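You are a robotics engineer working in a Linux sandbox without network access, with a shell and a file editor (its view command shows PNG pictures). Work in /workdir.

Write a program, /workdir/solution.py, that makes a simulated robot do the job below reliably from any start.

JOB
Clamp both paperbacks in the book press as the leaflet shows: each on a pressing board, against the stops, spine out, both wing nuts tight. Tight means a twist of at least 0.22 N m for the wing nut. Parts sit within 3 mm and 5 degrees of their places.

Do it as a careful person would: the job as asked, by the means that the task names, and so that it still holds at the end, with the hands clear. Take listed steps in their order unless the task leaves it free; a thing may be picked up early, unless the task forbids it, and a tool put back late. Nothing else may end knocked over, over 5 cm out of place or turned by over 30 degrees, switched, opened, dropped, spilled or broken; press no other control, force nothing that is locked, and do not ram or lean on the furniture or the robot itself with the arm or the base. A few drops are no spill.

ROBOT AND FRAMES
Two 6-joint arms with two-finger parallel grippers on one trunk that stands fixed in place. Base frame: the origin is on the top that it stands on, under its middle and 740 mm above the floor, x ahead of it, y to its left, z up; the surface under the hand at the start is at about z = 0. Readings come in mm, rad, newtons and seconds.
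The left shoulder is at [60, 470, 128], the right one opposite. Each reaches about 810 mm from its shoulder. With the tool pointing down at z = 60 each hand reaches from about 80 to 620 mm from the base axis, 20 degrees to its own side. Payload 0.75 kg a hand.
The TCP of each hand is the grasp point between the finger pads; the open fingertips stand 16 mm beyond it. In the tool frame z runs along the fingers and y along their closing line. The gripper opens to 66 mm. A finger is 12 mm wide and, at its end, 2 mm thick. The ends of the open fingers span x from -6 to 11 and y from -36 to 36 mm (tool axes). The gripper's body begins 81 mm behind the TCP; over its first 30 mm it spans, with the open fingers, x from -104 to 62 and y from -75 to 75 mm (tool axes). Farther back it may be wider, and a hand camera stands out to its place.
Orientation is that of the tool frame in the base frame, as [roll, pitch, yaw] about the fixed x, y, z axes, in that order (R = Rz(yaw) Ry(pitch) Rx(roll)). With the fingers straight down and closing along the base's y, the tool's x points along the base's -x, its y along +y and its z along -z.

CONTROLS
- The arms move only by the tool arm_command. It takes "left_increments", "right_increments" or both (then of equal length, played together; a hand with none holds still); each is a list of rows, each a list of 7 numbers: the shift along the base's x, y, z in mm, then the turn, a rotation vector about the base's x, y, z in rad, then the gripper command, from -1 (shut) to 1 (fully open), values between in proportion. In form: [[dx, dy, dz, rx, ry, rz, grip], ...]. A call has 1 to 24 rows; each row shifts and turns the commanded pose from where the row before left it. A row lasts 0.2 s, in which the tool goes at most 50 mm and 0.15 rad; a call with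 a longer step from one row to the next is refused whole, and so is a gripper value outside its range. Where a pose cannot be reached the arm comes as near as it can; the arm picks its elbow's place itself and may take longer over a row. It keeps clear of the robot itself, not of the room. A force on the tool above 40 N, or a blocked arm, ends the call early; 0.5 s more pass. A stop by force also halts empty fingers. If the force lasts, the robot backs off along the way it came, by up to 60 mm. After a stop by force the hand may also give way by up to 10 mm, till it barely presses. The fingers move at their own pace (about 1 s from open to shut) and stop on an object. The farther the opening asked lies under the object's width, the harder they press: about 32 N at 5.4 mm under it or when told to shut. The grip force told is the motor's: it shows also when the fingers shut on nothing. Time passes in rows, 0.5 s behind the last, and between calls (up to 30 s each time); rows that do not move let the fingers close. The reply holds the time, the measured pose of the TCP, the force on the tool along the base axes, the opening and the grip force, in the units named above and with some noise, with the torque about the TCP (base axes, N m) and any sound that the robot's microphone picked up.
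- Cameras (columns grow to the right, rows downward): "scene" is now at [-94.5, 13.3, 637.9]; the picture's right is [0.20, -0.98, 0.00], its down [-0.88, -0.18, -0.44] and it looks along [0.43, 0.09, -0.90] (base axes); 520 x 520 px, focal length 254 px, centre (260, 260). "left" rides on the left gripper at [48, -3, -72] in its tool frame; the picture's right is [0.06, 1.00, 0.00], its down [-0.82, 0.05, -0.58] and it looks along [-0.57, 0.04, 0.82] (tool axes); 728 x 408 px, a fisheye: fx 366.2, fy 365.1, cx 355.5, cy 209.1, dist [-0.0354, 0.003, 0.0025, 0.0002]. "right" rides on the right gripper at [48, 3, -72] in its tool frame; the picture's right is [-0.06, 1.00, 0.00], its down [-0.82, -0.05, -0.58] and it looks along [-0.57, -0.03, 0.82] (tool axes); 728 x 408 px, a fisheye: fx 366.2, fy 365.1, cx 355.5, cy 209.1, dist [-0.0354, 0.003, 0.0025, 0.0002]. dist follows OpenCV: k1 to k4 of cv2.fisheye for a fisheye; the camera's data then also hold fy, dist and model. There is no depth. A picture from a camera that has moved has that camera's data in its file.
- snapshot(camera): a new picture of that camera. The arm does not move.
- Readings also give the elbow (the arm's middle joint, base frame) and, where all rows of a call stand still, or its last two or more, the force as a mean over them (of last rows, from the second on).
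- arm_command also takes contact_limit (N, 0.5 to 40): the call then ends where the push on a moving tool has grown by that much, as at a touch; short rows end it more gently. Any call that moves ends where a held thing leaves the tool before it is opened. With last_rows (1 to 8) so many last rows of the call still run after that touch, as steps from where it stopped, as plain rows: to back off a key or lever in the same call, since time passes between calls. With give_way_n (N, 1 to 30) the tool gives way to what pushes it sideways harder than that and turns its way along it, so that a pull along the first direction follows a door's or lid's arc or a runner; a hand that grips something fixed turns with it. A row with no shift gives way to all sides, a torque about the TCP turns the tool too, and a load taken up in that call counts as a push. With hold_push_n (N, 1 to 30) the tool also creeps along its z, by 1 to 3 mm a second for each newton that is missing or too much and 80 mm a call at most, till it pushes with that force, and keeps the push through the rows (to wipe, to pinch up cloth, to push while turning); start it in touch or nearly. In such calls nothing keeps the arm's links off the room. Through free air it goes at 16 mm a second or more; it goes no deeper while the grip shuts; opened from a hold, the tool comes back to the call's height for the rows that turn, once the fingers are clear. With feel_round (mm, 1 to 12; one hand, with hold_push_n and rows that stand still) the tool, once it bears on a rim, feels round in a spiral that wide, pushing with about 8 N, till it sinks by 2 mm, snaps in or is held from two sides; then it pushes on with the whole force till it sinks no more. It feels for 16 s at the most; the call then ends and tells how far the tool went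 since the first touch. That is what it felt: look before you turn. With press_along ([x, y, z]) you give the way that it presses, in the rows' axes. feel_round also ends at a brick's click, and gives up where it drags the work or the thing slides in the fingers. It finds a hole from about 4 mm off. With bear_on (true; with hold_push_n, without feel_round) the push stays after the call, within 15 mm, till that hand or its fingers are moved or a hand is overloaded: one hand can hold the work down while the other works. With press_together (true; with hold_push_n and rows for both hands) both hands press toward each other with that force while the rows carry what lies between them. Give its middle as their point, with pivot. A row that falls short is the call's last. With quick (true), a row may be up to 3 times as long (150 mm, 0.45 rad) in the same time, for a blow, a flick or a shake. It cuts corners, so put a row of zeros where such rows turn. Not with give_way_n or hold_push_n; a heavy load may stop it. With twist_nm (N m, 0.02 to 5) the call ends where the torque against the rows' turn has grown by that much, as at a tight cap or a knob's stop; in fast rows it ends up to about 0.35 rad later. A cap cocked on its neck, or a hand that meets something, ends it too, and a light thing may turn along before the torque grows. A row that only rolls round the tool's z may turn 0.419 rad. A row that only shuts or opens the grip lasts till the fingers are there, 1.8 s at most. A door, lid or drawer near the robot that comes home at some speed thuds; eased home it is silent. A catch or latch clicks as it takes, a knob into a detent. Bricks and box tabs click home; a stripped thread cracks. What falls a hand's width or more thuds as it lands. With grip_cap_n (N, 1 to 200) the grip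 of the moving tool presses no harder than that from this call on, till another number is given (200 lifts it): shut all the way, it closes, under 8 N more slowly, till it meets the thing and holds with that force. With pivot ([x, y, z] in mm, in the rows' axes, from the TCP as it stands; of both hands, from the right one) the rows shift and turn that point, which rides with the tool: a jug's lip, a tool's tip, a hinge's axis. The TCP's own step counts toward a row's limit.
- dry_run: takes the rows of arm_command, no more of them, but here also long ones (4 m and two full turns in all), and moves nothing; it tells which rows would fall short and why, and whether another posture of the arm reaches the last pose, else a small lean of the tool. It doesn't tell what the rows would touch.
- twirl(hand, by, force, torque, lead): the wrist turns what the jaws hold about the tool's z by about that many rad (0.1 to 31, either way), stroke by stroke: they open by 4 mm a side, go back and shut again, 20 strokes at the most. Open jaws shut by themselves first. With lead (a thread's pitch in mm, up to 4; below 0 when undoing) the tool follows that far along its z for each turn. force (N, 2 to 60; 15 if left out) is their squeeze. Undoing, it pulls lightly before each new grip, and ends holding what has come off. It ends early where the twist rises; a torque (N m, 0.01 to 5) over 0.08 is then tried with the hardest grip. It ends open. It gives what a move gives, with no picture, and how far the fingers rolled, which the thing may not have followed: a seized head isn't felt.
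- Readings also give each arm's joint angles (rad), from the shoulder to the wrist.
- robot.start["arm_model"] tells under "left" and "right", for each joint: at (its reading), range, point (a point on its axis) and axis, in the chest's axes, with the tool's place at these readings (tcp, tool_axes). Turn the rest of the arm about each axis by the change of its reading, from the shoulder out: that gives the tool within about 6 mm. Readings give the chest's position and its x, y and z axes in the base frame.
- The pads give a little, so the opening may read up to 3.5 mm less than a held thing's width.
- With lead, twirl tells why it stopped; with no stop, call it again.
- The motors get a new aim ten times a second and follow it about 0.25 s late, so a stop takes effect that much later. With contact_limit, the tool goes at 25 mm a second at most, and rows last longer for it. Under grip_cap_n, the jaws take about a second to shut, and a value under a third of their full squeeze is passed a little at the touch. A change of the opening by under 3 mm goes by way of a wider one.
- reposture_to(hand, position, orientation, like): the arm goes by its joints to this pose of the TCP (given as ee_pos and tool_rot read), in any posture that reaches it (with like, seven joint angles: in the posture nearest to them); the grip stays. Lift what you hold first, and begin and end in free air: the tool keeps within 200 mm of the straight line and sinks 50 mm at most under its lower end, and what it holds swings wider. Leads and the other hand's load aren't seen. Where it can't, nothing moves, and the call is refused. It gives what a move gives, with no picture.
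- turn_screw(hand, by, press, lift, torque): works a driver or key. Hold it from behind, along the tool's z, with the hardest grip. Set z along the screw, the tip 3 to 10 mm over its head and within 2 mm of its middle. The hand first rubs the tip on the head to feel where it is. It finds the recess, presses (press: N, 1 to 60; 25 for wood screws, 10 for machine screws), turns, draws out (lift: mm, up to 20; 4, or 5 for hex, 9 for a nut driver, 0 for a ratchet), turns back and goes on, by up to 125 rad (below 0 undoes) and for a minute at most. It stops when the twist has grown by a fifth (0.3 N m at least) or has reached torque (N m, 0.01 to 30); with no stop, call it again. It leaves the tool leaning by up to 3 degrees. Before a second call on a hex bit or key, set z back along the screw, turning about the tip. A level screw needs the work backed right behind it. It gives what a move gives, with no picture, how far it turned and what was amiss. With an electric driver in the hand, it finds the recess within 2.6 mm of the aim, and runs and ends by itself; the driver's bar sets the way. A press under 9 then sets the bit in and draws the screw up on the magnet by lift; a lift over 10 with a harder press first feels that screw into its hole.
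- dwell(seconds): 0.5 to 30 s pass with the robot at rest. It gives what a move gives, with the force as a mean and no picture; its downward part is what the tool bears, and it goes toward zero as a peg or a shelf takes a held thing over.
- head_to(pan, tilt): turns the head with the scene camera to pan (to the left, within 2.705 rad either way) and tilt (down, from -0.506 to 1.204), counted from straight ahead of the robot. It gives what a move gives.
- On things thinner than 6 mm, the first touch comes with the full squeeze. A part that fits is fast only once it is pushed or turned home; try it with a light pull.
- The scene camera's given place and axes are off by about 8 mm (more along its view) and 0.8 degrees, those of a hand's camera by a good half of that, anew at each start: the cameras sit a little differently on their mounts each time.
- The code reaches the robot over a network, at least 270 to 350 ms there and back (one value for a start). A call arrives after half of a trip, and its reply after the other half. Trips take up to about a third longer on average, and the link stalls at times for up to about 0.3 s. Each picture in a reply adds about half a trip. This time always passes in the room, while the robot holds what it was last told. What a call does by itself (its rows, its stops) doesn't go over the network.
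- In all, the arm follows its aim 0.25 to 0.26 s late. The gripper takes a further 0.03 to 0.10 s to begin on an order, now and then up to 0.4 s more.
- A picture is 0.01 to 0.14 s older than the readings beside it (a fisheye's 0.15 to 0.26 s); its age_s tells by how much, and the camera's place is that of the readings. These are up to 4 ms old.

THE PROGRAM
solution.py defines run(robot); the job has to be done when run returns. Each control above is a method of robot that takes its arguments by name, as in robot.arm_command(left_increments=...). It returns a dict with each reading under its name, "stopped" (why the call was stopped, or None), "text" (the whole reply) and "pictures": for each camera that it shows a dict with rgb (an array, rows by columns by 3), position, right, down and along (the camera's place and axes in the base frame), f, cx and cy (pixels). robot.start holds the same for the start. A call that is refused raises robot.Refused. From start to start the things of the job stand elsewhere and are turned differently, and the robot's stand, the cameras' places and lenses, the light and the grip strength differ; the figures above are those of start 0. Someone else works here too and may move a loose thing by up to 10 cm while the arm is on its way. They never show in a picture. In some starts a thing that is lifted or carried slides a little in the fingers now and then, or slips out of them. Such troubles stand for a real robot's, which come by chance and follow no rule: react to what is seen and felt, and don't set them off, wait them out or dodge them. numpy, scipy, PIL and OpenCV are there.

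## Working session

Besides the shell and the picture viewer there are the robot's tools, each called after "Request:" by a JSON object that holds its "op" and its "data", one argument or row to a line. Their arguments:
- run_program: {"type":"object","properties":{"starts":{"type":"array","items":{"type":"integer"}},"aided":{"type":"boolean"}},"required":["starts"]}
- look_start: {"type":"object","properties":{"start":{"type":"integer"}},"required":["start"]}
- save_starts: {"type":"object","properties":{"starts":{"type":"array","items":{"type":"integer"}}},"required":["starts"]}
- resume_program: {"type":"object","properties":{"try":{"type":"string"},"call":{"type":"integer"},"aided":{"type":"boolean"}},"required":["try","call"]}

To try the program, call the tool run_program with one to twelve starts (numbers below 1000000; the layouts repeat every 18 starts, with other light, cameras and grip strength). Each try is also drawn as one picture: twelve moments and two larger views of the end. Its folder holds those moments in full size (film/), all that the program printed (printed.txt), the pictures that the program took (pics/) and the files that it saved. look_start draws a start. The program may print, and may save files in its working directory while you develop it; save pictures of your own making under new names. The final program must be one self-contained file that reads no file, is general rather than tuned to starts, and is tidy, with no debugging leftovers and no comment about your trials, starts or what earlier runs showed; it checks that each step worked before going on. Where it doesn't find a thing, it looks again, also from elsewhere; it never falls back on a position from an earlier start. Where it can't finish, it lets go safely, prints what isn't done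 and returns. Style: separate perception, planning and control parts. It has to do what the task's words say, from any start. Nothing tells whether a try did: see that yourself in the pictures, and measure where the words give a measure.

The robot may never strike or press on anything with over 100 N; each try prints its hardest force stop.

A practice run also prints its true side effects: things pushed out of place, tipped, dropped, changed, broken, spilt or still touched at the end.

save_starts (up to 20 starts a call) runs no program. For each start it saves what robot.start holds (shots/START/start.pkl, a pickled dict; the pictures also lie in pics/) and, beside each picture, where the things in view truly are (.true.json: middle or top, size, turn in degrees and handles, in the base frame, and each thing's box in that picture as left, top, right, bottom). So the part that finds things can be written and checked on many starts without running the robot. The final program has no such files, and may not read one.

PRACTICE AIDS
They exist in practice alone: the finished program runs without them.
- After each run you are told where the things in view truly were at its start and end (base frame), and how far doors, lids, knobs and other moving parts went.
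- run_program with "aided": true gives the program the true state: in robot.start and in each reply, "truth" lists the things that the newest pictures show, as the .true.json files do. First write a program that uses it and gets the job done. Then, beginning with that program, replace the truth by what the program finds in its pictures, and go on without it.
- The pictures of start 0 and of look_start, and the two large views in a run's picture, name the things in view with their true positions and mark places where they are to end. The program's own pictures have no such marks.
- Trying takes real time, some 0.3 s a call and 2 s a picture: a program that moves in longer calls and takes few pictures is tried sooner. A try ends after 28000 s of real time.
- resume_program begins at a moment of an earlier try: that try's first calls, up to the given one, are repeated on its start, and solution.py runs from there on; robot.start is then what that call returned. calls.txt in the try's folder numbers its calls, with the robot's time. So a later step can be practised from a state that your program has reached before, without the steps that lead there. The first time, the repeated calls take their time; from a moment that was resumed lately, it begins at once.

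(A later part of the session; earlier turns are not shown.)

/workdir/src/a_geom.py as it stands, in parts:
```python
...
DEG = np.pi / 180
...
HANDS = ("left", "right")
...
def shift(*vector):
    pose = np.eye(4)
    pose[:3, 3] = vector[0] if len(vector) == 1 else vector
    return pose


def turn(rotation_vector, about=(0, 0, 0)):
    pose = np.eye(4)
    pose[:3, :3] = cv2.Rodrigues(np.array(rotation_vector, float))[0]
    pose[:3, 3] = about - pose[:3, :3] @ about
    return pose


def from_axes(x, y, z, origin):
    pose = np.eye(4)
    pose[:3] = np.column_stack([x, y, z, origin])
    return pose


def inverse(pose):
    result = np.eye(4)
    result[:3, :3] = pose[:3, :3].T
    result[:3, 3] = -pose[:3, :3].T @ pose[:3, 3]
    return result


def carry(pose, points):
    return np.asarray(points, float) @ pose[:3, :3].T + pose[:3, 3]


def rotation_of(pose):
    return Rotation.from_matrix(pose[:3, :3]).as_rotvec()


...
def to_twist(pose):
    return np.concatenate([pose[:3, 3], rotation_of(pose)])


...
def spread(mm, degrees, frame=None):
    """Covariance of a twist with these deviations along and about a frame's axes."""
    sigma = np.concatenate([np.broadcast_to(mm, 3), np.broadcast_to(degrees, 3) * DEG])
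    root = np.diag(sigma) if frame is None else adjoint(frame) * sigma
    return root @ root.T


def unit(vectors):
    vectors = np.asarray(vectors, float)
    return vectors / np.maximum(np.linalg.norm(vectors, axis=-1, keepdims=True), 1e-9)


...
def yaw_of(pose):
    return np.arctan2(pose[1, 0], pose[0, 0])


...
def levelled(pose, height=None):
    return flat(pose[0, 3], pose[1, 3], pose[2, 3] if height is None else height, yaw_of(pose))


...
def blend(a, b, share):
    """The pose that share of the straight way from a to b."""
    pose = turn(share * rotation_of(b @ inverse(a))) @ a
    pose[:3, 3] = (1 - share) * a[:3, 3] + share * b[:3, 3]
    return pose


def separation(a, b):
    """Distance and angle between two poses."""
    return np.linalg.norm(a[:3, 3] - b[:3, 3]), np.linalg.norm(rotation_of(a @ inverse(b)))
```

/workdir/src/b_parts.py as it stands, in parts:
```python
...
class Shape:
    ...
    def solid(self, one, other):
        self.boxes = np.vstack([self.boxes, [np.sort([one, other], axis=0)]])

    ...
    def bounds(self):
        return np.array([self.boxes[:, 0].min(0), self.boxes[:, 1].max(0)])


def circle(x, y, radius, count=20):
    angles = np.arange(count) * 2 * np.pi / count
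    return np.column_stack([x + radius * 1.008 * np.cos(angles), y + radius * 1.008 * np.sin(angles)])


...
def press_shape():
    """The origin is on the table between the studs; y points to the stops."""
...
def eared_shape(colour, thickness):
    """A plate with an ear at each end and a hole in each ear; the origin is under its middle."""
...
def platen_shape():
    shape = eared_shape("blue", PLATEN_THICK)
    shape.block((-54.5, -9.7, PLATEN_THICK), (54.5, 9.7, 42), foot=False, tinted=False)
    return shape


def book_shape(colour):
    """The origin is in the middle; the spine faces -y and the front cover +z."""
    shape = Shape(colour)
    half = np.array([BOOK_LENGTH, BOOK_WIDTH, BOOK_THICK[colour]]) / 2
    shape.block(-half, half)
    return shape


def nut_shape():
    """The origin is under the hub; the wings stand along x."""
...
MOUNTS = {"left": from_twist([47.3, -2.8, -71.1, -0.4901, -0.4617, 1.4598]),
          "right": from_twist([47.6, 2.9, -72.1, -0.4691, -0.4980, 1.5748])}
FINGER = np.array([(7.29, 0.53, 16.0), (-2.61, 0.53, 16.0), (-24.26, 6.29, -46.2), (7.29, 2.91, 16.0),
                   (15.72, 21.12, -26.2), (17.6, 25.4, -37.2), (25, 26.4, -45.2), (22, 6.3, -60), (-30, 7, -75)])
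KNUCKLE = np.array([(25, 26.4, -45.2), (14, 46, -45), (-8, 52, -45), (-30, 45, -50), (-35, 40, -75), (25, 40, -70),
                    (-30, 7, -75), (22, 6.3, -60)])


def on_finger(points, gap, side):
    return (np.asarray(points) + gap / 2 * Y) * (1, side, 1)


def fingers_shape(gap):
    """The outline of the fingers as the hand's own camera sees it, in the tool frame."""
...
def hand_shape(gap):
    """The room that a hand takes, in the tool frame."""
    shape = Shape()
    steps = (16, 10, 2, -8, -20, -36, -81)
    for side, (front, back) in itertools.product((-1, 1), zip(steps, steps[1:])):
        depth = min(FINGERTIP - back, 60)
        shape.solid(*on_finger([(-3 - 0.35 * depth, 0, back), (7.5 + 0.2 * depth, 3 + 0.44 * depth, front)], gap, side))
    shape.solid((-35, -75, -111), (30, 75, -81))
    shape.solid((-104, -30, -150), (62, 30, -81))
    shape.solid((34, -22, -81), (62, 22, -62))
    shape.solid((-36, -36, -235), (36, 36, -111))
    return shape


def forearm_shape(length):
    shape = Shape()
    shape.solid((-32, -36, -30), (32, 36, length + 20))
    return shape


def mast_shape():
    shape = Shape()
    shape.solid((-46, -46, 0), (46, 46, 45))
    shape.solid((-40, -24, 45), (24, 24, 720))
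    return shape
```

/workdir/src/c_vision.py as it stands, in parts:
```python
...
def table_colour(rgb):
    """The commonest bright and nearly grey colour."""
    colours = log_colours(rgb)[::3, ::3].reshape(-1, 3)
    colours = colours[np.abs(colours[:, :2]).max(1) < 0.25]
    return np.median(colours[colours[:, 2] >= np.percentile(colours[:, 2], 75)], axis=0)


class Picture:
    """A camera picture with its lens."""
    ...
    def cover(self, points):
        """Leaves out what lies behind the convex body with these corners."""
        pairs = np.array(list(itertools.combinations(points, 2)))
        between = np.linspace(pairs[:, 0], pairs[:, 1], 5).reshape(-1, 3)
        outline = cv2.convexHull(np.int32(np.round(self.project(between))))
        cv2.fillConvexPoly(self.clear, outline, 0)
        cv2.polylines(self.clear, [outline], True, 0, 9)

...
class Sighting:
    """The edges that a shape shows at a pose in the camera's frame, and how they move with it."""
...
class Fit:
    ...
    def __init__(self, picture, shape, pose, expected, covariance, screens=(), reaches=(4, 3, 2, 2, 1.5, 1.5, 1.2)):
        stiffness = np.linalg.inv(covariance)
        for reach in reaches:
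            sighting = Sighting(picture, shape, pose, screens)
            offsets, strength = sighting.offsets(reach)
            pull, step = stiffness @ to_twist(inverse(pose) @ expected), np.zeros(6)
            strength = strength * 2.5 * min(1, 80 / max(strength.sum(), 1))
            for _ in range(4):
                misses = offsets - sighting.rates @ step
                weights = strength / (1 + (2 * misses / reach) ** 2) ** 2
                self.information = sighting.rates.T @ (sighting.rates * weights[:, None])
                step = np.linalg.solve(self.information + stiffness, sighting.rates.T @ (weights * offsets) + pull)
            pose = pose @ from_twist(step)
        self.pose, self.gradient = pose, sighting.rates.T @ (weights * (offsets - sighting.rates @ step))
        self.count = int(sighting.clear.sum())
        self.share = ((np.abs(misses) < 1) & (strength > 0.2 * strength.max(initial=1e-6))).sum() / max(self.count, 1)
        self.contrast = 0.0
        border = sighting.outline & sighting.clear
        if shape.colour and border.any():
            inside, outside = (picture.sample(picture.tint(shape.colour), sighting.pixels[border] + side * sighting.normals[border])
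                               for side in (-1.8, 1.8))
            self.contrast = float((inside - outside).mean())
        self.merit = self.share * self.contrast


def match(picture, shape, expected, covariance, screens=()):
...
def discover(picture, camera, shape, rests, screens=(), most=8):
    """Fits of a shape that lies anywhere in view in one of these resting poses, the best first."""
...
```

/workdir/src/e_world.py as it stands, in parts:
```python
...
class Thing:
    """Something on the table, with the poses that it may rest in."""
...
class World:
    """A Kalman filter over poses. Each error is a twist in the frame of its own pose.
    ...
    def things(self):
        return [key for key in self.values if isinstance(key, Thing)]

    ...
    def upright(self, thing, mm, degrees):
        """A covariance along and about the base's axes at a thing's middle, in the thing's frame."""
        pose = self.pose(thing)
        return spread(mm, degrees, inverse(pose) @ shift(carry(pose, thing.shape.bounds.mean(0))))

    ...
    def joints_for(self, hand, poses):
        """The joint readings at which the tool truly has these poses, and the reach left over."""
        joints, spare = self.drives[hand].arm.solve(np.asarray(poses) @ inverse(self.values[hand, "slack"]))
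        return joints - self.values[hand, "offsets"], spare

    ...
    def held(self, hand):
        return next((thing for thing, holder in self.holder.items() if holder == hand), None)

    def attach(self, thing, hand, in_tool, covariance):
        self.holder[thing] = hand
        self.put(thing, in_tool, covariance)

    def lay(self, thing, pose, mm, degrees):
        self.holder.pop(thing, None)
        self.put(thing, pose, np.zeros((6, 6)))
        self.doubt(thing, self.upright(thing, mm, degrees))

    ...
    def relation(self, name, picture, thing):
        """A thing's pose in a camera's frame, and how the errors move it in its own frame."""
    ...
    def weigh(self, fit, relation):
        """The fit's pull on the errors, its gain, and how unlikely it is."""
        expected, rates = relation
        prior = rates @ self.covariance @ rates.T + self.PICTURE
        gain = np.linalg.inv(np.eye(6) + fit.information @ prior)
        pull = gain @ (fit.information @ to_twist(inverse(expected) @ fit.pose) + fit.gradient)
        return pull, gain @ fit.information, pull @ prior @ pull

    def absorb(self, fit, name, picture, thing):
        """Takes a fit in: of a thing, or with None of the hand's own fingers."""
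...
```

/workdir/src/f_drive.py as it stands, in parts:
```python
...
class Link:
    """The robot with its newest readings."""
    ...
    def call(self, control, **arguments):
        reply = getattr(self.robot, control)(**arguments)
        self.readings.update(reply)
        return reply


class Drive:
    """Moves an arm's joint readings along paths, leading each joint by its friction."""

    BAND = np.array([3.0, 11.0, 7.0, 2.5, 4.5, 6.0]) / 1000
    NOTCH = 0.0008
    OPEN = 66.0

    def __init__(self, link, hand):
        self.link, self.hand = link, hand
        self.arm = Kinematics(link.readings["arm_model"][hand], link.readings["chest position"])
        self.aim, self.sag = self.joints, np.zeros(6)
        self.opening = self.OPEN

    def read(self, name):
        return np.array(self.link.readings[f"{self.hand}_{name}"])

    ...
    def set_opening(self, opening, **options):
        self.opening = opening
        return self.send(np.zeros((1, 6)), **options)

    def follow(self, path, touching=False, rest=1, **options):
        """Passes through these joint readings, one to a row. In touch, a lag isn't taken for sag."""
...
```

View /workdir/pics/m.png

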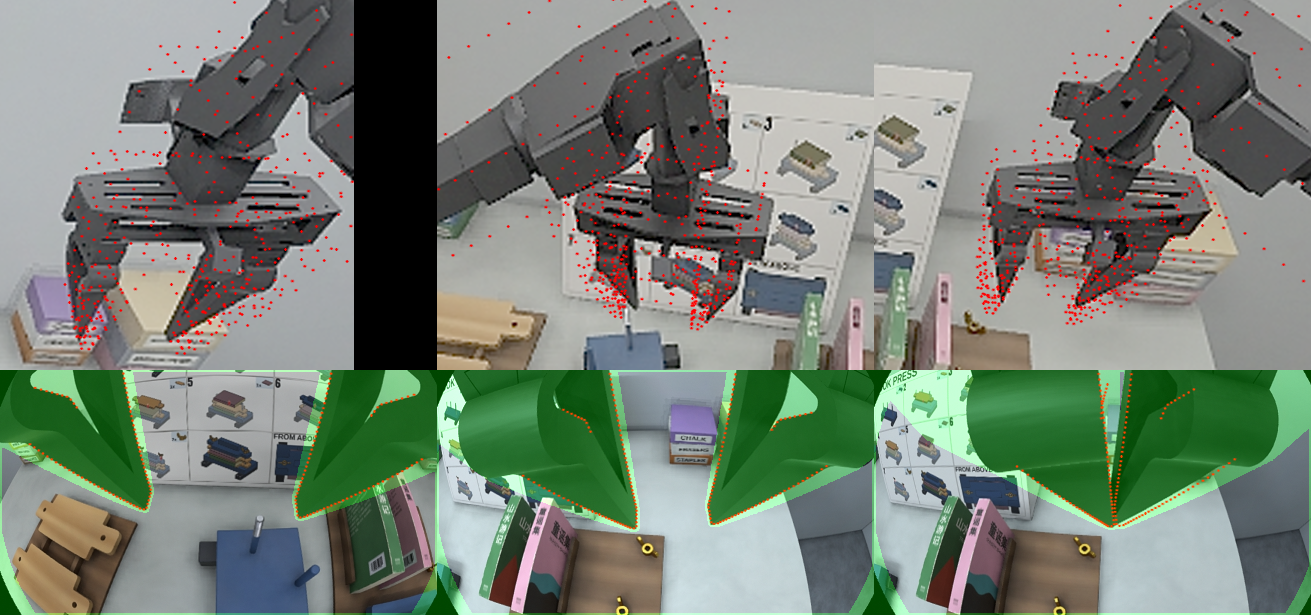

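```bash
cd /workdir; python - <<'E'
s=open('src/b_parts.py').read()
a=s.index('FINGER = ');b=s.index('def on_finger')
s=s[:a]+'''FINGER = np.array([(7.29, 0.53, 16.0), (-2.61, 0.53, 16.0), (-24.26, 6.29, -46.2), (7.29, 2.91, 16.0),
                   (15.72, 21.12, -26.2), (17.6, 25.4, -37.2), (25, 26.4, -45.2), (27, 26.4, -56), (22, 6.3, -60),
                   (-30, 7, -70), (-24, 27, -60)])


'''+s[b:]
s=s.replace("shape.solid((-35, -75, -111), (30, 75, -81))","shape.solid((-40, -75, -125), (40, 75, -81))")
open('src/b_parts.py','w').write(s)
E
cat > src/e2_eyes.py <<'E'
class Eyes:
    """Takes pictures and keeps the world's estimate up with them."""

    def __init__(self, link, world):
        self.link, self.world = link, world
        pictures = link.readings["pictures"]
        self.white = {name: table_colour(data["rgb"]) for name, data in pictures.items()}

    def picture(self, name, mask=True):
        picture = Picture(self.link.call("snapshot", camera=name)["pictures"][name], self.white[name])
        picture.name = name
        if mask and name in HANDS:
            for side in (-1, 1):
                corners = on_finger(FINGER, self.world.drives[name].gap, side)
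                picture.cover(carry(inverse(self.world.values[name, "mount"]), corners))
        return picture

    def screens(self, picture, but=()):
        """What may hide a thing from the camera, with poses in the camera's frame."""
        world = self.world
        solids = [(thing.shape, world.pose(thing)) for thing in world.things if thing not in but]
        solids += [(hand_shape(round(drive.gap)), world.tool(hand)) for hand, drive in world.drives.items() if hand != picture.name]
        camera = inverse(world.camera(picture.name, picture))
        return [(shape, camera @ pose) for shape, pose in solids]

    def check_fingers(self, hand):
        """Finds where the camera sits on a hand from the outline of the open fingers."""
        picture = self.picture(hand, mask=False)
        expected, rates = self.world.relation(hand, picture, None)
        doubt = 2 * rates @ self.world.covariance @ rates.T + spread(0.3, 0.2)
        fit = match(picture, fingers_shape(self.world.drives[hand].gap), expected, doubt)
        if fit.share > 0.7:
            self.world.absorb(fit, hand, picture, None)
        return fit.share > 0.7

    def see(self, picture, thing, roving=True):
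        """Looks for a thing about where it should be; if roving, also where it may have got to."""
        world, screens = self.world, self.screens(picture, [thing])
        expected, rates = relation = world.relation(picture.name, picture, thing)
        doubt = 2 * rates @ world.covariance @ rates.T + spread(0.5, 0.4)
        if thing in world.holder:
            leeway = spread((4, 1, 4), (2, 10, 2), inverse(world.values[thing]))
        else:
            leeway = world.upright(thing, (40, 40, 3), (1, 1, 15))
        fit = match(picture, thing.shape, expected, doubt, screens)
        if roving and (fit.share < 0.75 or not fit.good or world.weigh(fit, relation)[2] > 30):
            wider = match(picture, thing.shape, expected, doubt + leeway, screens)
            if wider.good and wider.count > fit.count / 2 and (wider.share > fit.share + 0.08 or not fit.good):
                fit = wider
        if not fit.good:
            return None
        if world.weigh(fit, relation)[2] > 30:
            if not roving:
                return None
            world.doubt(thing, leeway)
        world.absorb(fit, picture.name, picture, thing)
        return fit

    def look(self, name, *things, **options):
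        """Takes a picture and tells whether the first of the things was seen in it."""
        picture = self.picture(name)
        return [self.see(picture, thing, **options) for thing in things][0]

    def find(self, picture, things):
        """Searches the whole picture for things of one kind; returns those that it found."""
        world, shape = self.world, things[0].shape
        camera, places = world.camera(picture.name, picture), []
        for fit in discover(picture, camera, shape, things[0].rests, self.screens(picture, things)):
            pose = camera @ fit.pose
            if fit.good and fit.share > 0.7 and len(places) < len(things) and all(
                    clearance(shape, pose, shape, other) > 3 for other in places):
                thing = things[len(places)]
                world.lay(thing, pose, (40, 40, 9), (1.5, 1.5, 10))
                world.absorb(fit, picture.name, picture, thing)
                places.append(pose)
        return things[:len(places)]


E
python - <<'E'
s=open('/workdir/src/c_vision.py').read()
s=s.replace('''        self.merit = self.share * self.contrast
''','''        self.merit = self.share * self.contrast
        self.good = self.count >= 20 and self.share > 0.55 and self.contrast > 0.12
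''')
open('/workdir/src/c_vision.py','w').write(s)
E
cat > src/g_route.py <<'E'
# ============================================================================
# Planning: room to move
# ============================================================================

def box_distance(points, boxes):
    """The least distance of the points from the boxes; below 0 if one is inside."""
    out = np.abs(points[:, None] - boxes.mean(1)) - np.ptp(boxes, axis=1) / 2
    return (np.linalg.norm(np.maximum(out, 0), axis=2) + np.minimum(out.max(2), 0)).min()


def clearance(shape, pose, other, other_pose, enough=40.0):
    """The distance between two solids, up to what is enough."""
    least, relative = enough, inverse(other_pose) @ pose
    for one, two, seen in ((shape, other, relative), (other, shape, inverse(relative))):
        points = carry(seen, one.hull)
        points = points[((points > two.bounds[0] - enough) & (points < two.bounds[1] + enough)).all(1)]
        if len(points):
            least = min(least, box_distance(points, two.boxes))
    return least


class Router:
    """Finds free ways for an arm among the things, the mast and the other arm."""

    SPARE_REACH, SPARE_ANGLE = 9.0, 0.1

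    def __init__(self, world):
        self.world, self.mast = world, mast_shape()
        self.forearm = forearm_shape(world.drives["left"].arm.fore)

    def limbs(self, hand, joints, gap, load=None):
        """The solids of an arm at these readings; load is a shape with its pose in the tool frame."""
        frames = self.world.drives[hand].arm.frames(joints + self.world.values[hand, "offsets"])
        tool = frames[-1] @ self.world.values[hand, "slack"]
        solids = [(hand_shape(round(gap)), tool), (self.forearm, frames[2])]
        return solids + ([(load[0], tool @ load[1])] if load else [])

    def load(self, hand):
        thing = self.world.held(hand)
        return (thing.shape, self.world.values[thing]) if thing else None

    def obstacles(self, but=(), beside=None):
        """The solids in the room; with a hand named, also the arm that works beside it."""
        world = self.world
        solids = [(thing.shape, world.pose(thing)) for thing in world.things if thing not in but and thing not in world.holder]
        for hand, drive in world.drives.items():
            if beside not in (hand, None):
                solids += self.limbs(hand, drive.joints, drive.gap, self.load(hand))
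        return solids + [(self.mast, np.eye(4))]

    @staticmethod
    def room(solids, obstacles, floor=0.0):
        heights = [carry(pose, shape.hull)[:, 2].min() - floor for shape, pose in solids]
        return min(heights + [clearance(*solid, *obstacle) for solid in solids for obstacle in obstacles])

    def reaches(self, hand, poses):
        joints, spare = self.world.joints_for(hand, poses)
        within = self.world.drives[hand].arm.room(joints) > self.SPARE_ANGLE
        return (spare > self.SPARE_REACH) & within & (joints[..., 4] > 0.25) & (np.abs(joints[..., 3]) < 2.2)

    def line(self, hand, start, goal):
        """Joint readings along the straight way between two tool poses."""
        distance, angle = separation(start, goal)
        count = int(max(distance / 6, angle / 0.04)) + 2
        return self.world.joints_for(hand, [blend(start, goal, share) for share in np.linspace(0, 1, count)])[0]

    def raised(self, hand, pose, height):
        """The way up from a tool pose to a height, drawn in as far as the reach asks."""
        shoulder = self.world.drives[hand].arm.shoulder
        inward = unit((shoulder - carry(pose, -200 * Z)) * (1, 1, 0))
        for drawn in range(0, 200, 15):
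            top = shift(max(height - pose[2, 3], 0) * Z + drawn * inward) @ pose
            if self.world.joints_for(hand, top)[1] > self.SPARE_REACH:
                break
        return self.line(hand, pose, top)

    def route(self, hand, goal, margin=25.0):
        """Legs of joint readings from where the hand is to a tool pose; None if all ways are too tight."""
        drive, start = self.world.drives[hand], self.world.tool(hand)
        obstacles, load = self.obstacles(beside=hand), self.load(hand)

        def room(joints):
            return self.room(self.limbs(hand, joints, drive.gap, load), obstacles, 25.0)

        end = self.world.joints_for(hand, goal)[0]
        ends = [(room(joints), drive.arm.tool(joints)[:3, 3]) for joints in (drive.joints, end)]

        def free(joints):
            place = drive.arm.tool(joints)[:3, 3]
            return room(joints) >= min([margin] + [here - 3 + 0.15 * np.linalg.norm(place - there) for here, there in ends])

        for height, detour in itertools.product((0, 200, 260, 320, 380), (False, True)):
            up, down = self.raised(hand, start, height), self.raised(hand, goal, height)[::-1]
            corners = [up[-1], down[0]]
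            if detour:
                middle = (up[-1] + down[0]) / 2
                corners.insert(1, np.array([middle[0], -0.45, 1.75, 0, 1.75, middle[5]]))
            across = [np.linspace(a, b, int(np.abs(a - b).max() / 0.03) + 2) for a, b in zip(corners, corners[1:])]
            legs = [leg for leg in [up, *across, down] if np.ptp(leg, axis=0).max() > 1e-4] or [down]
            if all(np.abs(np.diff(leg, axis=0)).max() < 0.3 for leg in legs) and all(map(free, np.vstack(legs)[::3])):
                return legs
        return None


E
cat > src/h_hand.py <<'E'
class Trouble(Exception):
    """A step didn't work out."""


class Hand:
    """Moves a tool to true poses."""

    def __init__(self, name, world, router):
        self.name, self.world, self.router, self.drive = name, world, router, world.drives[name]

    @property
    def pose(self):
        return self.world.tool(self.name)

    @property
    def home(self):
        shoulder = self.drive.arm.shoulder
        return pointing((shoulder[0] + 210, 1.06 * shoulder[1], 300), Y, -Z)

    def paced(self, leg, pace):
        """A leg as rows of at most so many mm, that begin and end softly."""
        tools = [self.drive.arm.tool(joints) for joints in leg]
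        gaps = np.array([separation(a, b) for a, b in zip(tools, tools[1:])])
        efforts = np.maximum.reduce([gaps[:, 0], 280 * gaps[:, 1], 260 * np.abs(np.diff(leg, axis=0)).max(1)])
        along = np.append(0, np.cumsum(efforts + 1e-9))
        count = int(np.ceil(along[-1] / pace)) + 2 * (along[-1] > 12)
        speeds = np.minimum(np.minimum(np.arange(count), np.arange(count)[::-1]) + 1, 3)
        marks = along[-1] * np.cumsum(speeds) / speeds.sum()
        return list(np.column_stack([np.interp(marks, along, column) for column in np.transpose(leg)]))

    def travel(self, goal, pace=32.0):
        """Goes to a pose in free air, round what is in the way."""
        legs = self.router.route(self.name, goal)
        if legs is None:
            raise Trouble(f"the {self.name} hand has no free way")
        stopped = self.drive.follow([row for leg in legs for row in self.paced(leg, pace)], rest=2)
        if stopped:
            raise Trouble(f"the {self.name} hand was stopped on its way: {stopped}")

    def glide(self, *goals, pace=12.0, **options):
        """Goes along straight lines; returns why it was stopped, if it was."""
        poses = [self.pose, *goals]
        path = np.vstack([self.router.line(self.name, a, b) for a, b in zip(poses, poses[1:])])
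        if np.abs(np.diff(path, axis=0)).max() > 0.3:
            raise Trouble(f"the {self.name} arm can't follow the line")
        return self.drive.follow(self.paced(path, pace), **options)

    def settle(self, goal, within=0.8, tries=4, lever=100.0):
        """Corrects the pose till it is off by no more than this sideways."""
        for _ in range(tries):
            off = goal[:3, 3] - self.pose[:3, 3]
            if max(np.hypot(*off[:2]), abs(off[2]) / 1.5, lever * separation(goal, self.pose)[1]) < within:
                break
            self.glide(goal)


E
cat >> src/a_geom.py <<'E'
def pointing(origin, closing, along):
    """The tool pose whose fingers point along one direction and close along another."""
    return from_axes(np.cross(closing, along), closing, along, origin)


E
cat > dev/dbg.py <<'E'
import time,pickle
np.set_printoptions(suppress=True,precision=1,linewidth=190)
_log=open('log.txt','w');_t0=time.time();_S={}
def log(*a):
    print('[%3d]'%_S.get('n',0),*a,file=_log);_log.flush()
def tw(T): return to_twist(T)*[1,1,1,1/DEG,1/DEG,1/DEG]
_call=Link.call
def _c(self,control,**k):
    r=_call(self,control,**k);_S['n']=_S.get('n',0)+1;_S['link']=self
    if r.get('stopped'): log('STOPPED',control,r['stopped'])
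    for w in('thud','click','crack','sound'):
        if w in r.get('text',''): log('SOUND',[l for l in r['text'].split('\n') if w in l]);break
    if r.get('truth'): _S.setdefault('truth',{}).update({n:[t for t in r['truth'] if t['name']==n] for n in{t['name'] for t in r['truth']}})
    return r
Link.call=_c
def truth(name):
    return [(t['centre'],t['yaw'],t['tilt']) for t in _S.get('truth',{}).get(name,[])]
_pic=Eyes.picture
def _p(self,name,**k):
    p=_pic(self,name,**k);p.n=_S['n'];p.over=p.data['rgb'][:,:,::-1].copy();return p
Eyes.picture=_p
def _draw(p,shape,T,col,screens=()):
    s=Sighting(p,shape,T,screens)
    for x in s.pixels[s.clear]: cv2.circle(p.over,tuple((x*8).round().astype(int)),6,col,-1,cv2.LINE_AA,3)
    cv2.imwrite('ov_%04d_%s.jpg'%(p.n,p.name),p.over[::-1,::-1] if p.name!='scene' else p.over,[1,88])
_match=match
def match(picture,shape,expected,cov,screens=()):
    f=_match(picture,shape,expected,cov,screens);_S.setdefault('fits',[]).append(f);return f
_see=Eyes.see
def _s(self,p,thing,**k):
    w=self.world;rel=w.relation(p.name,p,thing);P0=w.pose(thing);_S['fits']=[];sc=self.screens(p,[thing]);cov=w.covariance.copy()
    f=_see(self,p,thing,**k);g=f or _S['fits'][0]
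    c2=w.covariance;w.covariance=cov;chi=w.weigh(g,rel)[2];w.covariance=c2
    _draw(p,thing.shape,g.pose,(0,0,255) if f else (255,0,255),sc)
    P=w.pose(thing);mid=shift(thing.shape.bounds.mean(0))
    log(' see',p.name,thing.name,'OK' if f else 'FAIL',' '.join('(%d %.2f %.2f)'%(x.count,x.share,x.contrast) for x in _S['fits']),'chi %.0f'%chi,'d',tw(inverse(rel[0]@mid)@g.pose@mid),'at',(P@mid)[:3,3],'yaw %.1f'%(yaw_of(P)/DEG),'up',P[:3,2]/DEG,('held %s'%tw(inverse(_S['g'][thing])@w.values[thing]) if thing in w.holder else ''))
    return f
Eyes.see=_s
_att=World.attach
def _a(self,thing,hand,T,cov):
    _S.setdefault('g',{})[thing]=T;_att(self,thing,hand,T,cov)
World.attach=_a
def state(h,goal=None,tag=''):
    d=h.drive;P=h.pose
    log(tag,h.name,'at',P[:3,3],('err %s %s'%(P[:3,3]-goal[:3,3],rotation_of(P@inverse(goal))/DEG) if goal is not None else ''),'F',d.read('contact_force'),'T',np.array2string(d.read('torque'),precision=2),'gap',d.gap,d.read('grasp_force'))
def calib(w):
    for h in HANDS: log(h,'off',w.values[h,'offsets']/DEG,'sd',np.sqrt(np.diag(w.covariance)[w.slots[h,'offsets']])/DEG,'mount',tw(inverse(MOUNTS[h])@w.values[h,'mount']),'slack',tw(w.values[h,'slack']))
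    log('scene',tw(w.values['scene']))
E
cat > dev/setup.py <<'E'
STANDING=turn(-np.pi/2*X)
def setup(robot):
    link=Link(robot);drives={h:Drive(link,h) for h in HANDS};w=World(drives);eyes=Eyes(link,w);router=Router(w)
    H={h:Hand(h,w,router) for h in HANDS}
    for h in HANDS:
        log('fingers',eyes.check_fingers(h));H[h].travel(H[h].home)
    link.call('head_to',pan=0,tilt=1.0)
    T=dict(press=[Thing('press',press_shape(),[shift(0,0,0)])],boards=[Thing('board',eared_shape('board',9),[shift(0,0,20)]) for _ in range(2)],
      green=[Thing('green',book_shape('green'),[shift(0,0,59)@STANDING])],pink=[Thing('pink',book_shape('pink'),[shift(0,0,59)@STANDING])],
      platen=[Thing('platen',platen_shape(),[shift(0,0,14)])],nuts=[Thing('nut',nut_shape(),[shift(0,0,5)]) for _ in range(2)])
    pic=eyes.picture('scene')
    for k,v in T.items():
        f=eyes.find(pic,v);log(k,[(w.pose(t)[:3,3],round(yaw_of(w.pose(t))/DEG)) for t in f])
    p=T['press'][0];P=w.pose(p)
    w.lay(p,levelled(P,0),(30,30,.5),(.15,.15,5));eyes.see(pic,p)
    return link,w,eyes,router,H,T
def viewpose(point,dist,azim,lean):
    # camera looks at the point; the tool leans
    R=turn(azim*Z)@turn(lean*Y)@pointing(0*Z,Y,-Z)
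    return shift(point)@R@shift(-carry(MOUNTS['left'],(0,-0*dist,dist))*[1,0,1]-[0.12*dist,0,0])
E
sed -i 's/^BAND = .*//; s/BAND = np.array(\[3.0, 11.0, 7.0, 2.5, 4.5, 6.0\])/BAND = np.array([1.3, 12.5, 4.5, 0.8, 3.5, 2.8])/; s/    NOTCH = 0.0008/    NOTCH = np.array([0.9, 1.0, 1.2, 1.8, 1.8, 1.8]) \/ 1000/' src/f_drive.py
cat > dev/x6.py <<'E'
def run(robot):
    link,w,eyes,router,H,T=setup(robot)
    h=H['left'];press=T['press'][0];c=w.pose(press)[:3,3]+60*Z
    for az,lean,d in((-70,15,230),(20,20,220),(-160,20,200),(-70,25,180)):
        g=viewpose(c,d,az*DEG,lean*DEG);log('reach',router.reaches('left',g))
        h.travel(g);state(h,g);eyes.look('left',press)
    calib(w)
    b=T['boards'][0];B=w.pose(b)
    end=1 if B[1,0]>0 else -1     # the ear nearer to the left shoulder
    G=pointing((end*87-end*2.3,0,17.5),-end*Y,-Z)
    h.drive.set_opening(56)
    for up in(90,35):
        g=shift(0,0,up)@w.pose(b)@G;h.travel(g);state(h,g);eyes.look('left',b)
    g=shift(0,0,14)@w.pose(b)@G;h.glide(g);h.settle(g);state(h,g);eyes.look('left',b)
    g=w.pose(b)@G;h.glide(g,pace=6);h.settle(g);state(h,g);eyes.look('left',b)
    h.drive.set_opening(0);state(h,g,'shut')
    w.attach(b,'left',inverse(h.pose)@w.pose(b),spread(1.5,2));eyes.look('left',b)
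    g=shift(0,0,25)@h.pose;h.glide(g,pace=6);state(h,g,'lift');eyes.look('left',b);log(truth('pressing board'))
    g=shift(0,0,110)@h.pose;h.glide(g);state(h,g,'lift');eyes.look('left',b);log(truth('pressing board'))
    P=w.pose(press)
    opts=[P@turn(k*np.pi*Z)@shift(0,0,150) for k in(0,1)]
    goal=min(opts,key=lambda o:np.linalg.norm((o@G)[:2,3]-[60,470]));k=int(goal is opts[1])
    g=goal@inverse(w.values[b]);h.travel(g,pace=20);state(h,g,'over');eyes.look('left',b,press);log(truth('pressing board'))
    for z in(140,137,134,131,128,124,118):
        g=w.pose(press)@turn(k*np.pi*Z)@shift(0,0,z)@inverse(w.values[b]);h.glide(g,pace=4,touching=z<137)
        if z>=137: h.settle(g)
        eyes.look('left',b,press);state(h,g,'z%d'%z);log('   board in press',tw(inverse(w.pose(press)@turn(k*np.pi*Z))@w.pose(b)),truth('pressing board'))
    calib(w)
E
cat > mk.sh <<'E'
#!/bin/bash
cd /workdir; cat src/a_geom.py src/b_parts.py src/c_vision.py src/e_world.py src/e2_eyes.py src/d_kin.py src/g_route.py src/f_drive.py src/h_hand.py dev/dbg.py "$@" > solution.py; python -m py_compile solution.py
E
chmod +x mk.sh; ./mk.sh dev/setup.py dev/x6.py
```

```text
(no output)
```

Request:
{"op": "run_program", "data": {
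  "starts": [0],
  "aided": true
}}

```text
start 0: the program ran to its end; ended at 107 s after 53 calls; force stops 0; side effects: press board is still touched; picture: runs/008_start0/film.png
truly, at the start (base frame, mm): press base middle [178.0, 136.0, 67.0], turned -178.0 degrees; pressing board middle [237.0, 388.0, 27.0], turned -94.0 degrees; green paperback middle [348.0, -121.0, 61.0], turned -93.0 degrees; pressing board middle [355.0, 379.0, 27.0], turned -94.0 degrees; pink paperback middle [345.0, -176.0, 61.0], turned -93.0 degrees; press platen middle [201.0, -199.0, 43.0], turned -93.0 degrees; wing nut middle [300.0, -273.0, 20.0], turned 11.0 degrees; wing nut middle [396.0, -305.0, 20.0], turned -133.0 degrees; press parts holder middle [289.0, -204.0, 15.0], turned -93.0 degrees; book press leaflet middle [556.0, -6.0, 133.0], turned -93.0 degrees; chalk packet middle [630.0, -385.0, 70.0], turned -93.0 degrees; eraser packet middle [630.0, -385.0, 42.0], turned -88.0 degrees; staple packet middle [630.0, -385.0, 14.0], turned -91.0 degrees; book pocket packet middle [610.0, -505.0, 85.0], turned -88.0 degrees; board rest middle [296.0, 384.0, 11.0], turned -94.0 degrees; carbon paper packet middle [610.0, -505.0, 51.0], turned -91.0 degrees
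truly, at the end (base frame, mm): press base middle [178.0, 136.0, 67.0], turned -178.0 degrees; pressing board middle [177.0, 136.0, 123.0], turned 2.0 degrees; green paperback middle [348.0, -121.0, 61.0], turned -93.0 degrees; pressing board middle [355.0, 379.0, 27.0], turned -94.0 degrees; pink paperback middle [345.0, -176.0, 61.0], turned -93.0 degrees; press platen middle [201.0, -199.0, 43.0], turned -93.0 degrees; wing nut middle [300.0, -273.0, 20.0], turned 11.0 degrees; wing nut middle [396.0, -305.0, 20.0], turned -133.0 degrees; board rest middle [296.0, 384.0, 11.0], turned -94.0 degrees; press parts holder middle [289.0, -204.0, 15.0], turned -93.0 degrees; book pocket packet middle [610.0, -505.0, 85.0], turned -88.0 degrees; carbon paper packet middle [610.0, -505.0, 51.0], turned -91.0 degrees; chalk packet middle [630.0, -385.0, 70.0], turned -93.0 degrees; receipt slip packet middle [610.0, -505.0, 17.0], turned -86.0 degrees
```

```bash
cd /workdir; cat $(ls -d runs/* | tail -1)/log.txt | cut -c1-260
```

```text
[  1] fingers True
[  3] fingers True
[  6] press [(array([168.1, 137.2,   3.7]), -178)]
[  6] boards [(array([231.6, 394.1,  13.5]), -94), (array([347.1, 382. ,  18.4]), -95)]
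[  6] green [(array([ 341.4, -122.3,   57.3]), -3)]
[  6] pink [(array([ 333.5, -174.6,   62.2]), -3)]
[  6] platen [(array([ 193.8, -201.7,   14.7]), 87)]
[  6] nuts [(array([ 292. , -275. ,    2.7]), -166), (array([ 393.2, -309.5,   -3.2]), -131)]
[  6]  see scene press OK (534 0.94 0.39) chi 1 d [-0.8  0.1  2.8 -0.  -0.3 -0. ] at [169.9 136.1  64.5] yaw -177.6 up [ 0.   0.  57.3] 
[  6] reach True
[  7]  left at [156.6 163.  186.1] err [-4.8  3.5 -1.8] [ 0.  -0.1 -0.2] F [-2.6 11.6 -3.2] T [0.33 0.2  0.03] gap 66.0 0.0
[  8]  see left press OK (243 0.84 0.47) chi 2 d [ 1.9  4.5  1.2  1.3 -2.2 -2.1] at [176.5 137.6  64.5] yaw -177.7 up [ 0.   0.  57.3] 
[  8] reach True
[  9]  left at [159.9 131.6 177.1] err [ 1.4 -0.3 -3.3] [ 0.9 -1.4  0.1] F [  6.4 -14.4   2.6] T [ 0.33  0.08 -0.2 ] gap 66.0 0.1
[ 10]  see left press OK (266 0.89 0.53) chi 1 d [-1.2 -0.   1.5  0.2 -0.2 -0. ] at [177.2 138.8  64.5] yaw -177.7 up [ 0.   0.  57.3] 
[ 10] reach True
[ 12]  left at [176.9 143.2 160.7] err [-1.7  4.  -1.2] [ 2.1  2.  -0. ] F [-0.9  9.6 -1.9] T [-0.18  0.16  0.04] gap 66.0 0.1
[ 13]  see left press OK (260 0.92 0.51) chi 3 d [ 0.1 -1.5  0.5 -0.5  0.3 -0.4] at [175.9 138.4  64.6] yaw -177.6 up [ 0.  -0.  57.3] 
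[ 13] reach True
[ 14]  left at [169.8 135.  142.3] err [-0.5 -0.1 -1.3] [-1.1 -0.7  0.2] F [-4.9 12.3 -3. ] T [-0.27 -0.21 -0.06] gap 66.0 0.0
[ 15]  see left press OK (240 0.89 0.54) chi 0 d [-0.1  0.2  0.1 -0.2 -0.1 -0.1] at [176.  138.1  64.6] yaw -177.6 up [ 0.  -0.  57.3] 
[ 15] left off [ 0.5  0.1  0.4 -1.6  0.2  3. ] sd [0.6 0.5 0.6 0.2 0.3 0.6] mount [-0.8  3.  -1.4 -0.5 -0.1 -0.1] slack [ 0.3  0.   0.2  0.  -0.1 -0. ]
[ 15] right off [0. 0. 0. 0. 0. 0.] sd [0.8 1.  1.2 2.2 2.  3. ] mount [ 5.4 -0.8 -1.   0.1  0.2 -0.6] slack [0. 0. 0. 0. 0. 0.]
[ 15] scene [-1.9 -2.6  7.1  0.1  0.1 -0.1]
[ 17]  left at [245.1 481.2 128.2] err [0.7 1.3 7.5] [0.2 1.3 0.1] F [10.9 -0.5  3.4] T [-0.15  0.38  0.09] gap 56.2 0.0
[ 18]  see left board OK (207 0.94 0.42) chi 4 d [ 8.2 -2.7  8.2 -0.4 -1.2 -0.4] at [236.6 389.1  25.1] yaw -94.6 up [-0.5  0.4 57.3] 
[ 19]  left at [240.5 475.8  74.4] err [-2.7  2.2  1.8] [ 0.1  0.2 -0.3] F [0.8 1.3 7. ] T [ 0.07  0.35 -0.04] gap 56.2 0.0
[ 20]  see left board OK (180 0.96 0.44) chi 2 d [-0.4 -1.1  0.7 -0.1  0.2  0.1] at [236.1 389.1  25.6] yaw -94.5 up [-0.3  0.3 57.3] 
[ 22]  left at [242.4 473.   52. ] err [-0.3 -0.6 -0.2] [-0.  -0.2  0.2] F [ 0.2 -0.2  6.3] T [-0.05  0.35 -0.04] gap 56.2 0.1
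[ 23]  see left board OK (144 0.99 0.35) chi 0 d [-0.3 -0.1  0.3  0.1 -0.   0.1] at [236.  389.2  25.6] yaw -94.5 up [-0.4  0.3 57.3] 
[ 28]  left at [241.4 473.2  37.7] err [-1.2 -0.4 -0.6] [-0.   0.4 -0.1] F [-5.4 -0.7  0.6] T [ 0.   -0.2   0.06] gap 56.2 0.0
[ 29]  see left board OK (105 0.96 0.28) chi 0 d [ 0.1 -0.6  0.4 -0.  -0.  -0.1] at [235.9 389.1  25.8] yaw -94.5 up [-0.3  0.3 57.3] 
[ 30] shut left at [241.6 473.2  37.2] err [-1.  -0.5 -1.1] [-0.   0.5 -0.2] F [-6.8 -0.2  0.6] T [-0.03 -0.39  0.03] gap 39.5 31.7
[ 31]  see left board OK (67 0.91 0.28) chi 0 d [ 0.  -0.2 -0.  -0.4  0.2  0.5] at [235.7 389.1  25.8] yaw -94.0 up [ 0.   0.1 57.3] held [ 0.  -0.3 -0.  -0.3  0.2  0.5]
[ 32] lift left at [239.9 472.7  60.2] err [-1.6 -0.5 -2. ] [-0.   0.5  0. ] F [  1.6  -0.2 -11.8] T [ 0.04 -0.4   0.04] gap 39.5 32.2
[ 33]  see left board OK (67 0.87 0.27) chi 0 d [-0.   0.  -0.1 -0.   0.1 -0. ] at [233.9 388.6  48.8] yaw -94.0 up [ 0.5  0.1 57.3] held [ 0.  -0.3 -0.1 -0.4  0.2  0.5]
[ 33] [([235.0, 388.0, 50.0], -94.0, 0), ([355.0, 379.0, 27.0], -94.0, 0)]
[ 34] lift left at [246.1 473.5 169.1] err [ 6.2  0.7 -1. ] [-0.1 -0.1  0.4] F [ 2.9  0.9 -9.7] T [ 0.02 -0.32 -0.01] gap 39.5 31.3
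[ 35]  see left board OK (67 0.81 0.18) chi 0 d [-0.  -0.1 -0.  -0.   0.  -0. ] at [240.7 389.3 157.9] yaw -93.6 up [ 0.4  0.2 57.3] held [ 0.  -0.3 -0.1 -0.4  0.2  0.5]
[ 35] [([241.0, 388.0, 158.0], -94.0, 0), ([355.0, 379.0, 27.0], -94.0, 0)]
[ 37] over left at [ 86.1 133.8 166.1] err [-6.7  0.5 -0. ] [-1.9 -1.1 -0.3] F [ 1.  -1.   5.3] T [0.38 0.22 0.02] gap 39.5 32.1
[ 38]  see left board OK (67 0.91 0.33) chi 2 d [-0.  -0.  -0.3 -0.2  0.1 -0. ] at [170.6 136.3 156.1] yaw 2.0 up [-1.1  1.9 57.3] held [ 0.  -0.3 -0.1 -0.5  0.2  0.5]
[ 38]  see left press OK (98 0.82 0.58) chi 6 d [-0.9 -1.2  0.1 -0.3  1.   0.3] at [177.2 136.5  64.6] yaw -177.7 up [-0.1 -0.  57.3] 
[ 38] [([172.0, 135.0, 159.0], 2.0, 2), ([355.0, 379.0, 27.0], -94.0, 0)]
[ 41]  see left board OK (67 0.88 0.38) chi 2 d [ 0.  -0.  -0.3 -0.   0.1  0. ] at [177.4 137.2 143.7] yaw 2.6 up [ 0.   0.  57.3] held [-0.  -0.3 -0.3 -0.5  0.4  0.5]
[ 41]  see left press OK (67 0.85 0.39) chi 1 d [-0.4  0.5 -0.1 -0.1 -0.1  0.1] at [177.1 136.5  64.6] yaw -177.6 up [-0.1 -0.  57.3] 
[ 41] z140 left at [ 92.7 133.8 155.3] err [-0.1  0.8 -0.7] [-0.1  0.1  0.2] F [-1.5 10.  -4.3] T [-0.33 -0.01  0.02] gap 39.5 31.8
[ 41]    board in press [ -0.1   1.1 139.1  -0.1   0.1   0.2] [([178.0, 137.0, 146.0], 3.0, 1), ([355.0, 379.0, 27.0], -94.0, 0)]
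[ 43]  see left board OK (67 0.90 0.37) chi 2 d [-0.   0.  -0.3 -0.1  0.1  0. ] at [177.  136.2 141.4] yaw 2.1 up [ 0.   0.  57.3] held [-0.  -0.3 -0.4 -0.5  0.4  0.5]
[ 43]  see left press OK (74 0.86 0.45) chi 7 d [-0.1 -1.3 -0.2 -0.1  0.2  0.1] at [177.2 136.5  64.6] yaw -177.6 up [-0.1 -0.  57.3] 
[ 43] z137 left at [ 92.8 132.3 153.4] err [ 0.  -0.7  0.3] [-0.1  0.1 -0.3] F [ 0.8 -1.8  5.9] T [0.37 0.05 0.03] gap 39.5 31.5
[ 43]    board in press [ -0.1  -1.2 137.1  -0.2   0.2  -0.3] [([178.0, 135.0, 144.0], 2.0, 1), ([355.0, 379.0, 27.0], -94.0, 0)]
[ 45]  see left board OK (67 0.90 0.36) chi 1 d [-0.  -0.  -0.2 -0.   0.1 -0. ] at [176.5 135.3 139.3] yaw 2.6 up [-0.1 -0.1 57.3] held [-0.  -0.3 -0.4 -0.5  0.4  0.5]
[ 45]  see left press OK (84 0.87 0.52) chi 1 d [-0.   0.5  0.4 -0.1  0.   0. ] at [177.1 136.5  64.6] yaw -177.6 up [-0.1 -0.  57.3] 
[ 45] z134 left at [ 92.2 131.9 150.4] err [-0.6 -1.1  0.4] [ 0.1 -0.   0.2] F [ 0.3 -2.   5.7] T [ 0.39  0.26 -0.02] gap 39.5 31.4
[ 45]    board in press [ -0.6  -0.7 134.4   0.1  -0.    0.2] [([178.0, 135.0, 141.0], 3.0, 1), ([355.0, 379.0, 27.0], -94.0, 0)]
[ 47]  see left board OK (67 0.91 0.37) chi 1 d [ 0.  -0.  -0.2  0.   0.1  0. ] at [176.8 135.5 137.6] yaw 2.6 up [ 0.   0.1 57.3] held [-0.  -0.3 -0.4 -0.5  0.4  0.5]
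[ 47]  see left press OK (84 0.81 0.51) chi 1 d [-0.1  0.5 -0.  -0.2  0.1  0. ] at [177.1 136.4  64.6] yaw -177.6 up [-0.1 -0.  57.3] 
[ 47] z131 left at [ 92.4 131.9 149.3] err [-0.3 -1.   2.2] [-0.1  0.1  0.2] F [-0.2 -6.9  2.2] T [0.13 0.01 0.  ] gap 39.5 31.6
[ 47]    board in press [ -0.4  -0.6 133.   -0.1   0.1   0.2] [([178.0, 135.0, 140.0], 3.0, 1), ([355.0, 379.0, 27.0], -94.0, 0)]
[ 49]  see left board OK (73 0.93 0.35) (74 0.89 0.40) chi 152 d [-0.  -0.2 -2.5  0.   1.6 -0.1] at [176.4 135.3 133.6] yaw 2.3 up [ 1.6  0.2 57.3] held [-0.2 -0.5 -3.1 -0.5  2.2  0.3]
[ 49]  see left press OK (87 0.77 0.39) chi 2 d [ 0.5 -0.5 -0.1  0.1  0.  -0. ] at [177.1 136.5  64.6] yaw -177.6 up [-0.1 -0.  57.3] 
[ 49] z128 left at [ 92.5 131.6 147.9] err [-0.2 -1.2  3.8] [-0.2 -0.   0.1] F [-0.1  1.8 13.2] T [0.53 0.13 0.06] gap 39.5 31.7
[ 49]    board in press [ -0.4  -1.4 129.1  -0.2   1.7  -0.1] [([178.0, 134.0, 136.0], 3.0, 1), ([355.0, 379.0, 27.0], -94.0, 0)]
[ 51]  see left board OK (72 0.42 0.12) (122 0.96 0.53) chi 2762 d [ -0.8  -0.5 -10.7   0.9   7.5  -0.4] at [177.1 135.1 124.4] yaw 2.3 up [ 7.4 -0.2 56.8] held [ -2.   -1.1 -13.7   0.3   9.7  -0.2]
[ 51]  see left press OK (79 0.85 0.34) chi 1 d [ 0.4 -0.2 -0.1  0.1 -0.  -0.1] at [177.1 136.5  64.6] yaw -177.6 up [-0.1 -0.  57.3] 
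[ 51] z124 left at [ 93.6 131.6 146.8] err [ 1.2 -1.4  6.6] [-0.4 -0.   0.4] F [ 2.1 -3.1 20.6] T [0.64 0.24 0.03] gap 39.2 32.1
[ 51]    board in press [ -0.3  -1.5 120.    0.4   7.5  -0. ] [([178.0, 134.0, 127.0], 3.0, 7), ([355.0, 379.0, 27.0], -94.0, 0)]
[ 53]  see left board OK (122 0.95 0.45) chi 24 d [ 0.1 -0.1 -1.   0.1  0.5 -0.1] at [176.3 136.5 121. ] yaw 2.1 up [ 0.3 -0.5 57.3] held [ -2.1  -1.2 -14.2   0.4   9.9  -0.2]
[ 53]  see left press OK (85 0.75 0.32) chi 6 d [ 0.7 -0.5  0.4 -0.1 -0.4 -0.4] at [177.1 136.7  64.7] yaw -177.7 up [-0.1 -0.1 57.3] 
[ 53] z118 left at [ 90.7 132.7 132. ] err [-0.4 -0.3 -1.7] [ 0.4 -0.1  0.1] F [ 0.7 -0.6  4.7] T [0.38 0.19 0.04] gap 39.4 32.3
[ 53]    board in press [ -0.3  -0.3 115.9   0.4   0.1   0.1] [([177.0, 136.0, 124.0], 2.0, 0), ([355.0, 379.0, 27.0], -94.0, 0)]
[ 53] left off [ 0.5  0.4 -0.1 -1.7  0.3  2.9] sd [0.5 0.2 0.3 0.2 0.2 0.3] mount [-0.8  3.1 -1.3 -0.4 -0.1 -0.1] slack [-0.3 -1.   0.3  0.2 -0.  -0.1]
[ 53] right off [0. 0. 0. 0. 0. 0.] sd [0.8 1.  1.2 2.2 2.  3. ] mount [ 5.4 -0.8 -1.   0.1  0.2 -0.6] slack [0. 0. 0. 0. 0. 0.]
[ 53] scene [ 0.3 -2.4  6.9  0.2  0.   0.1]
```

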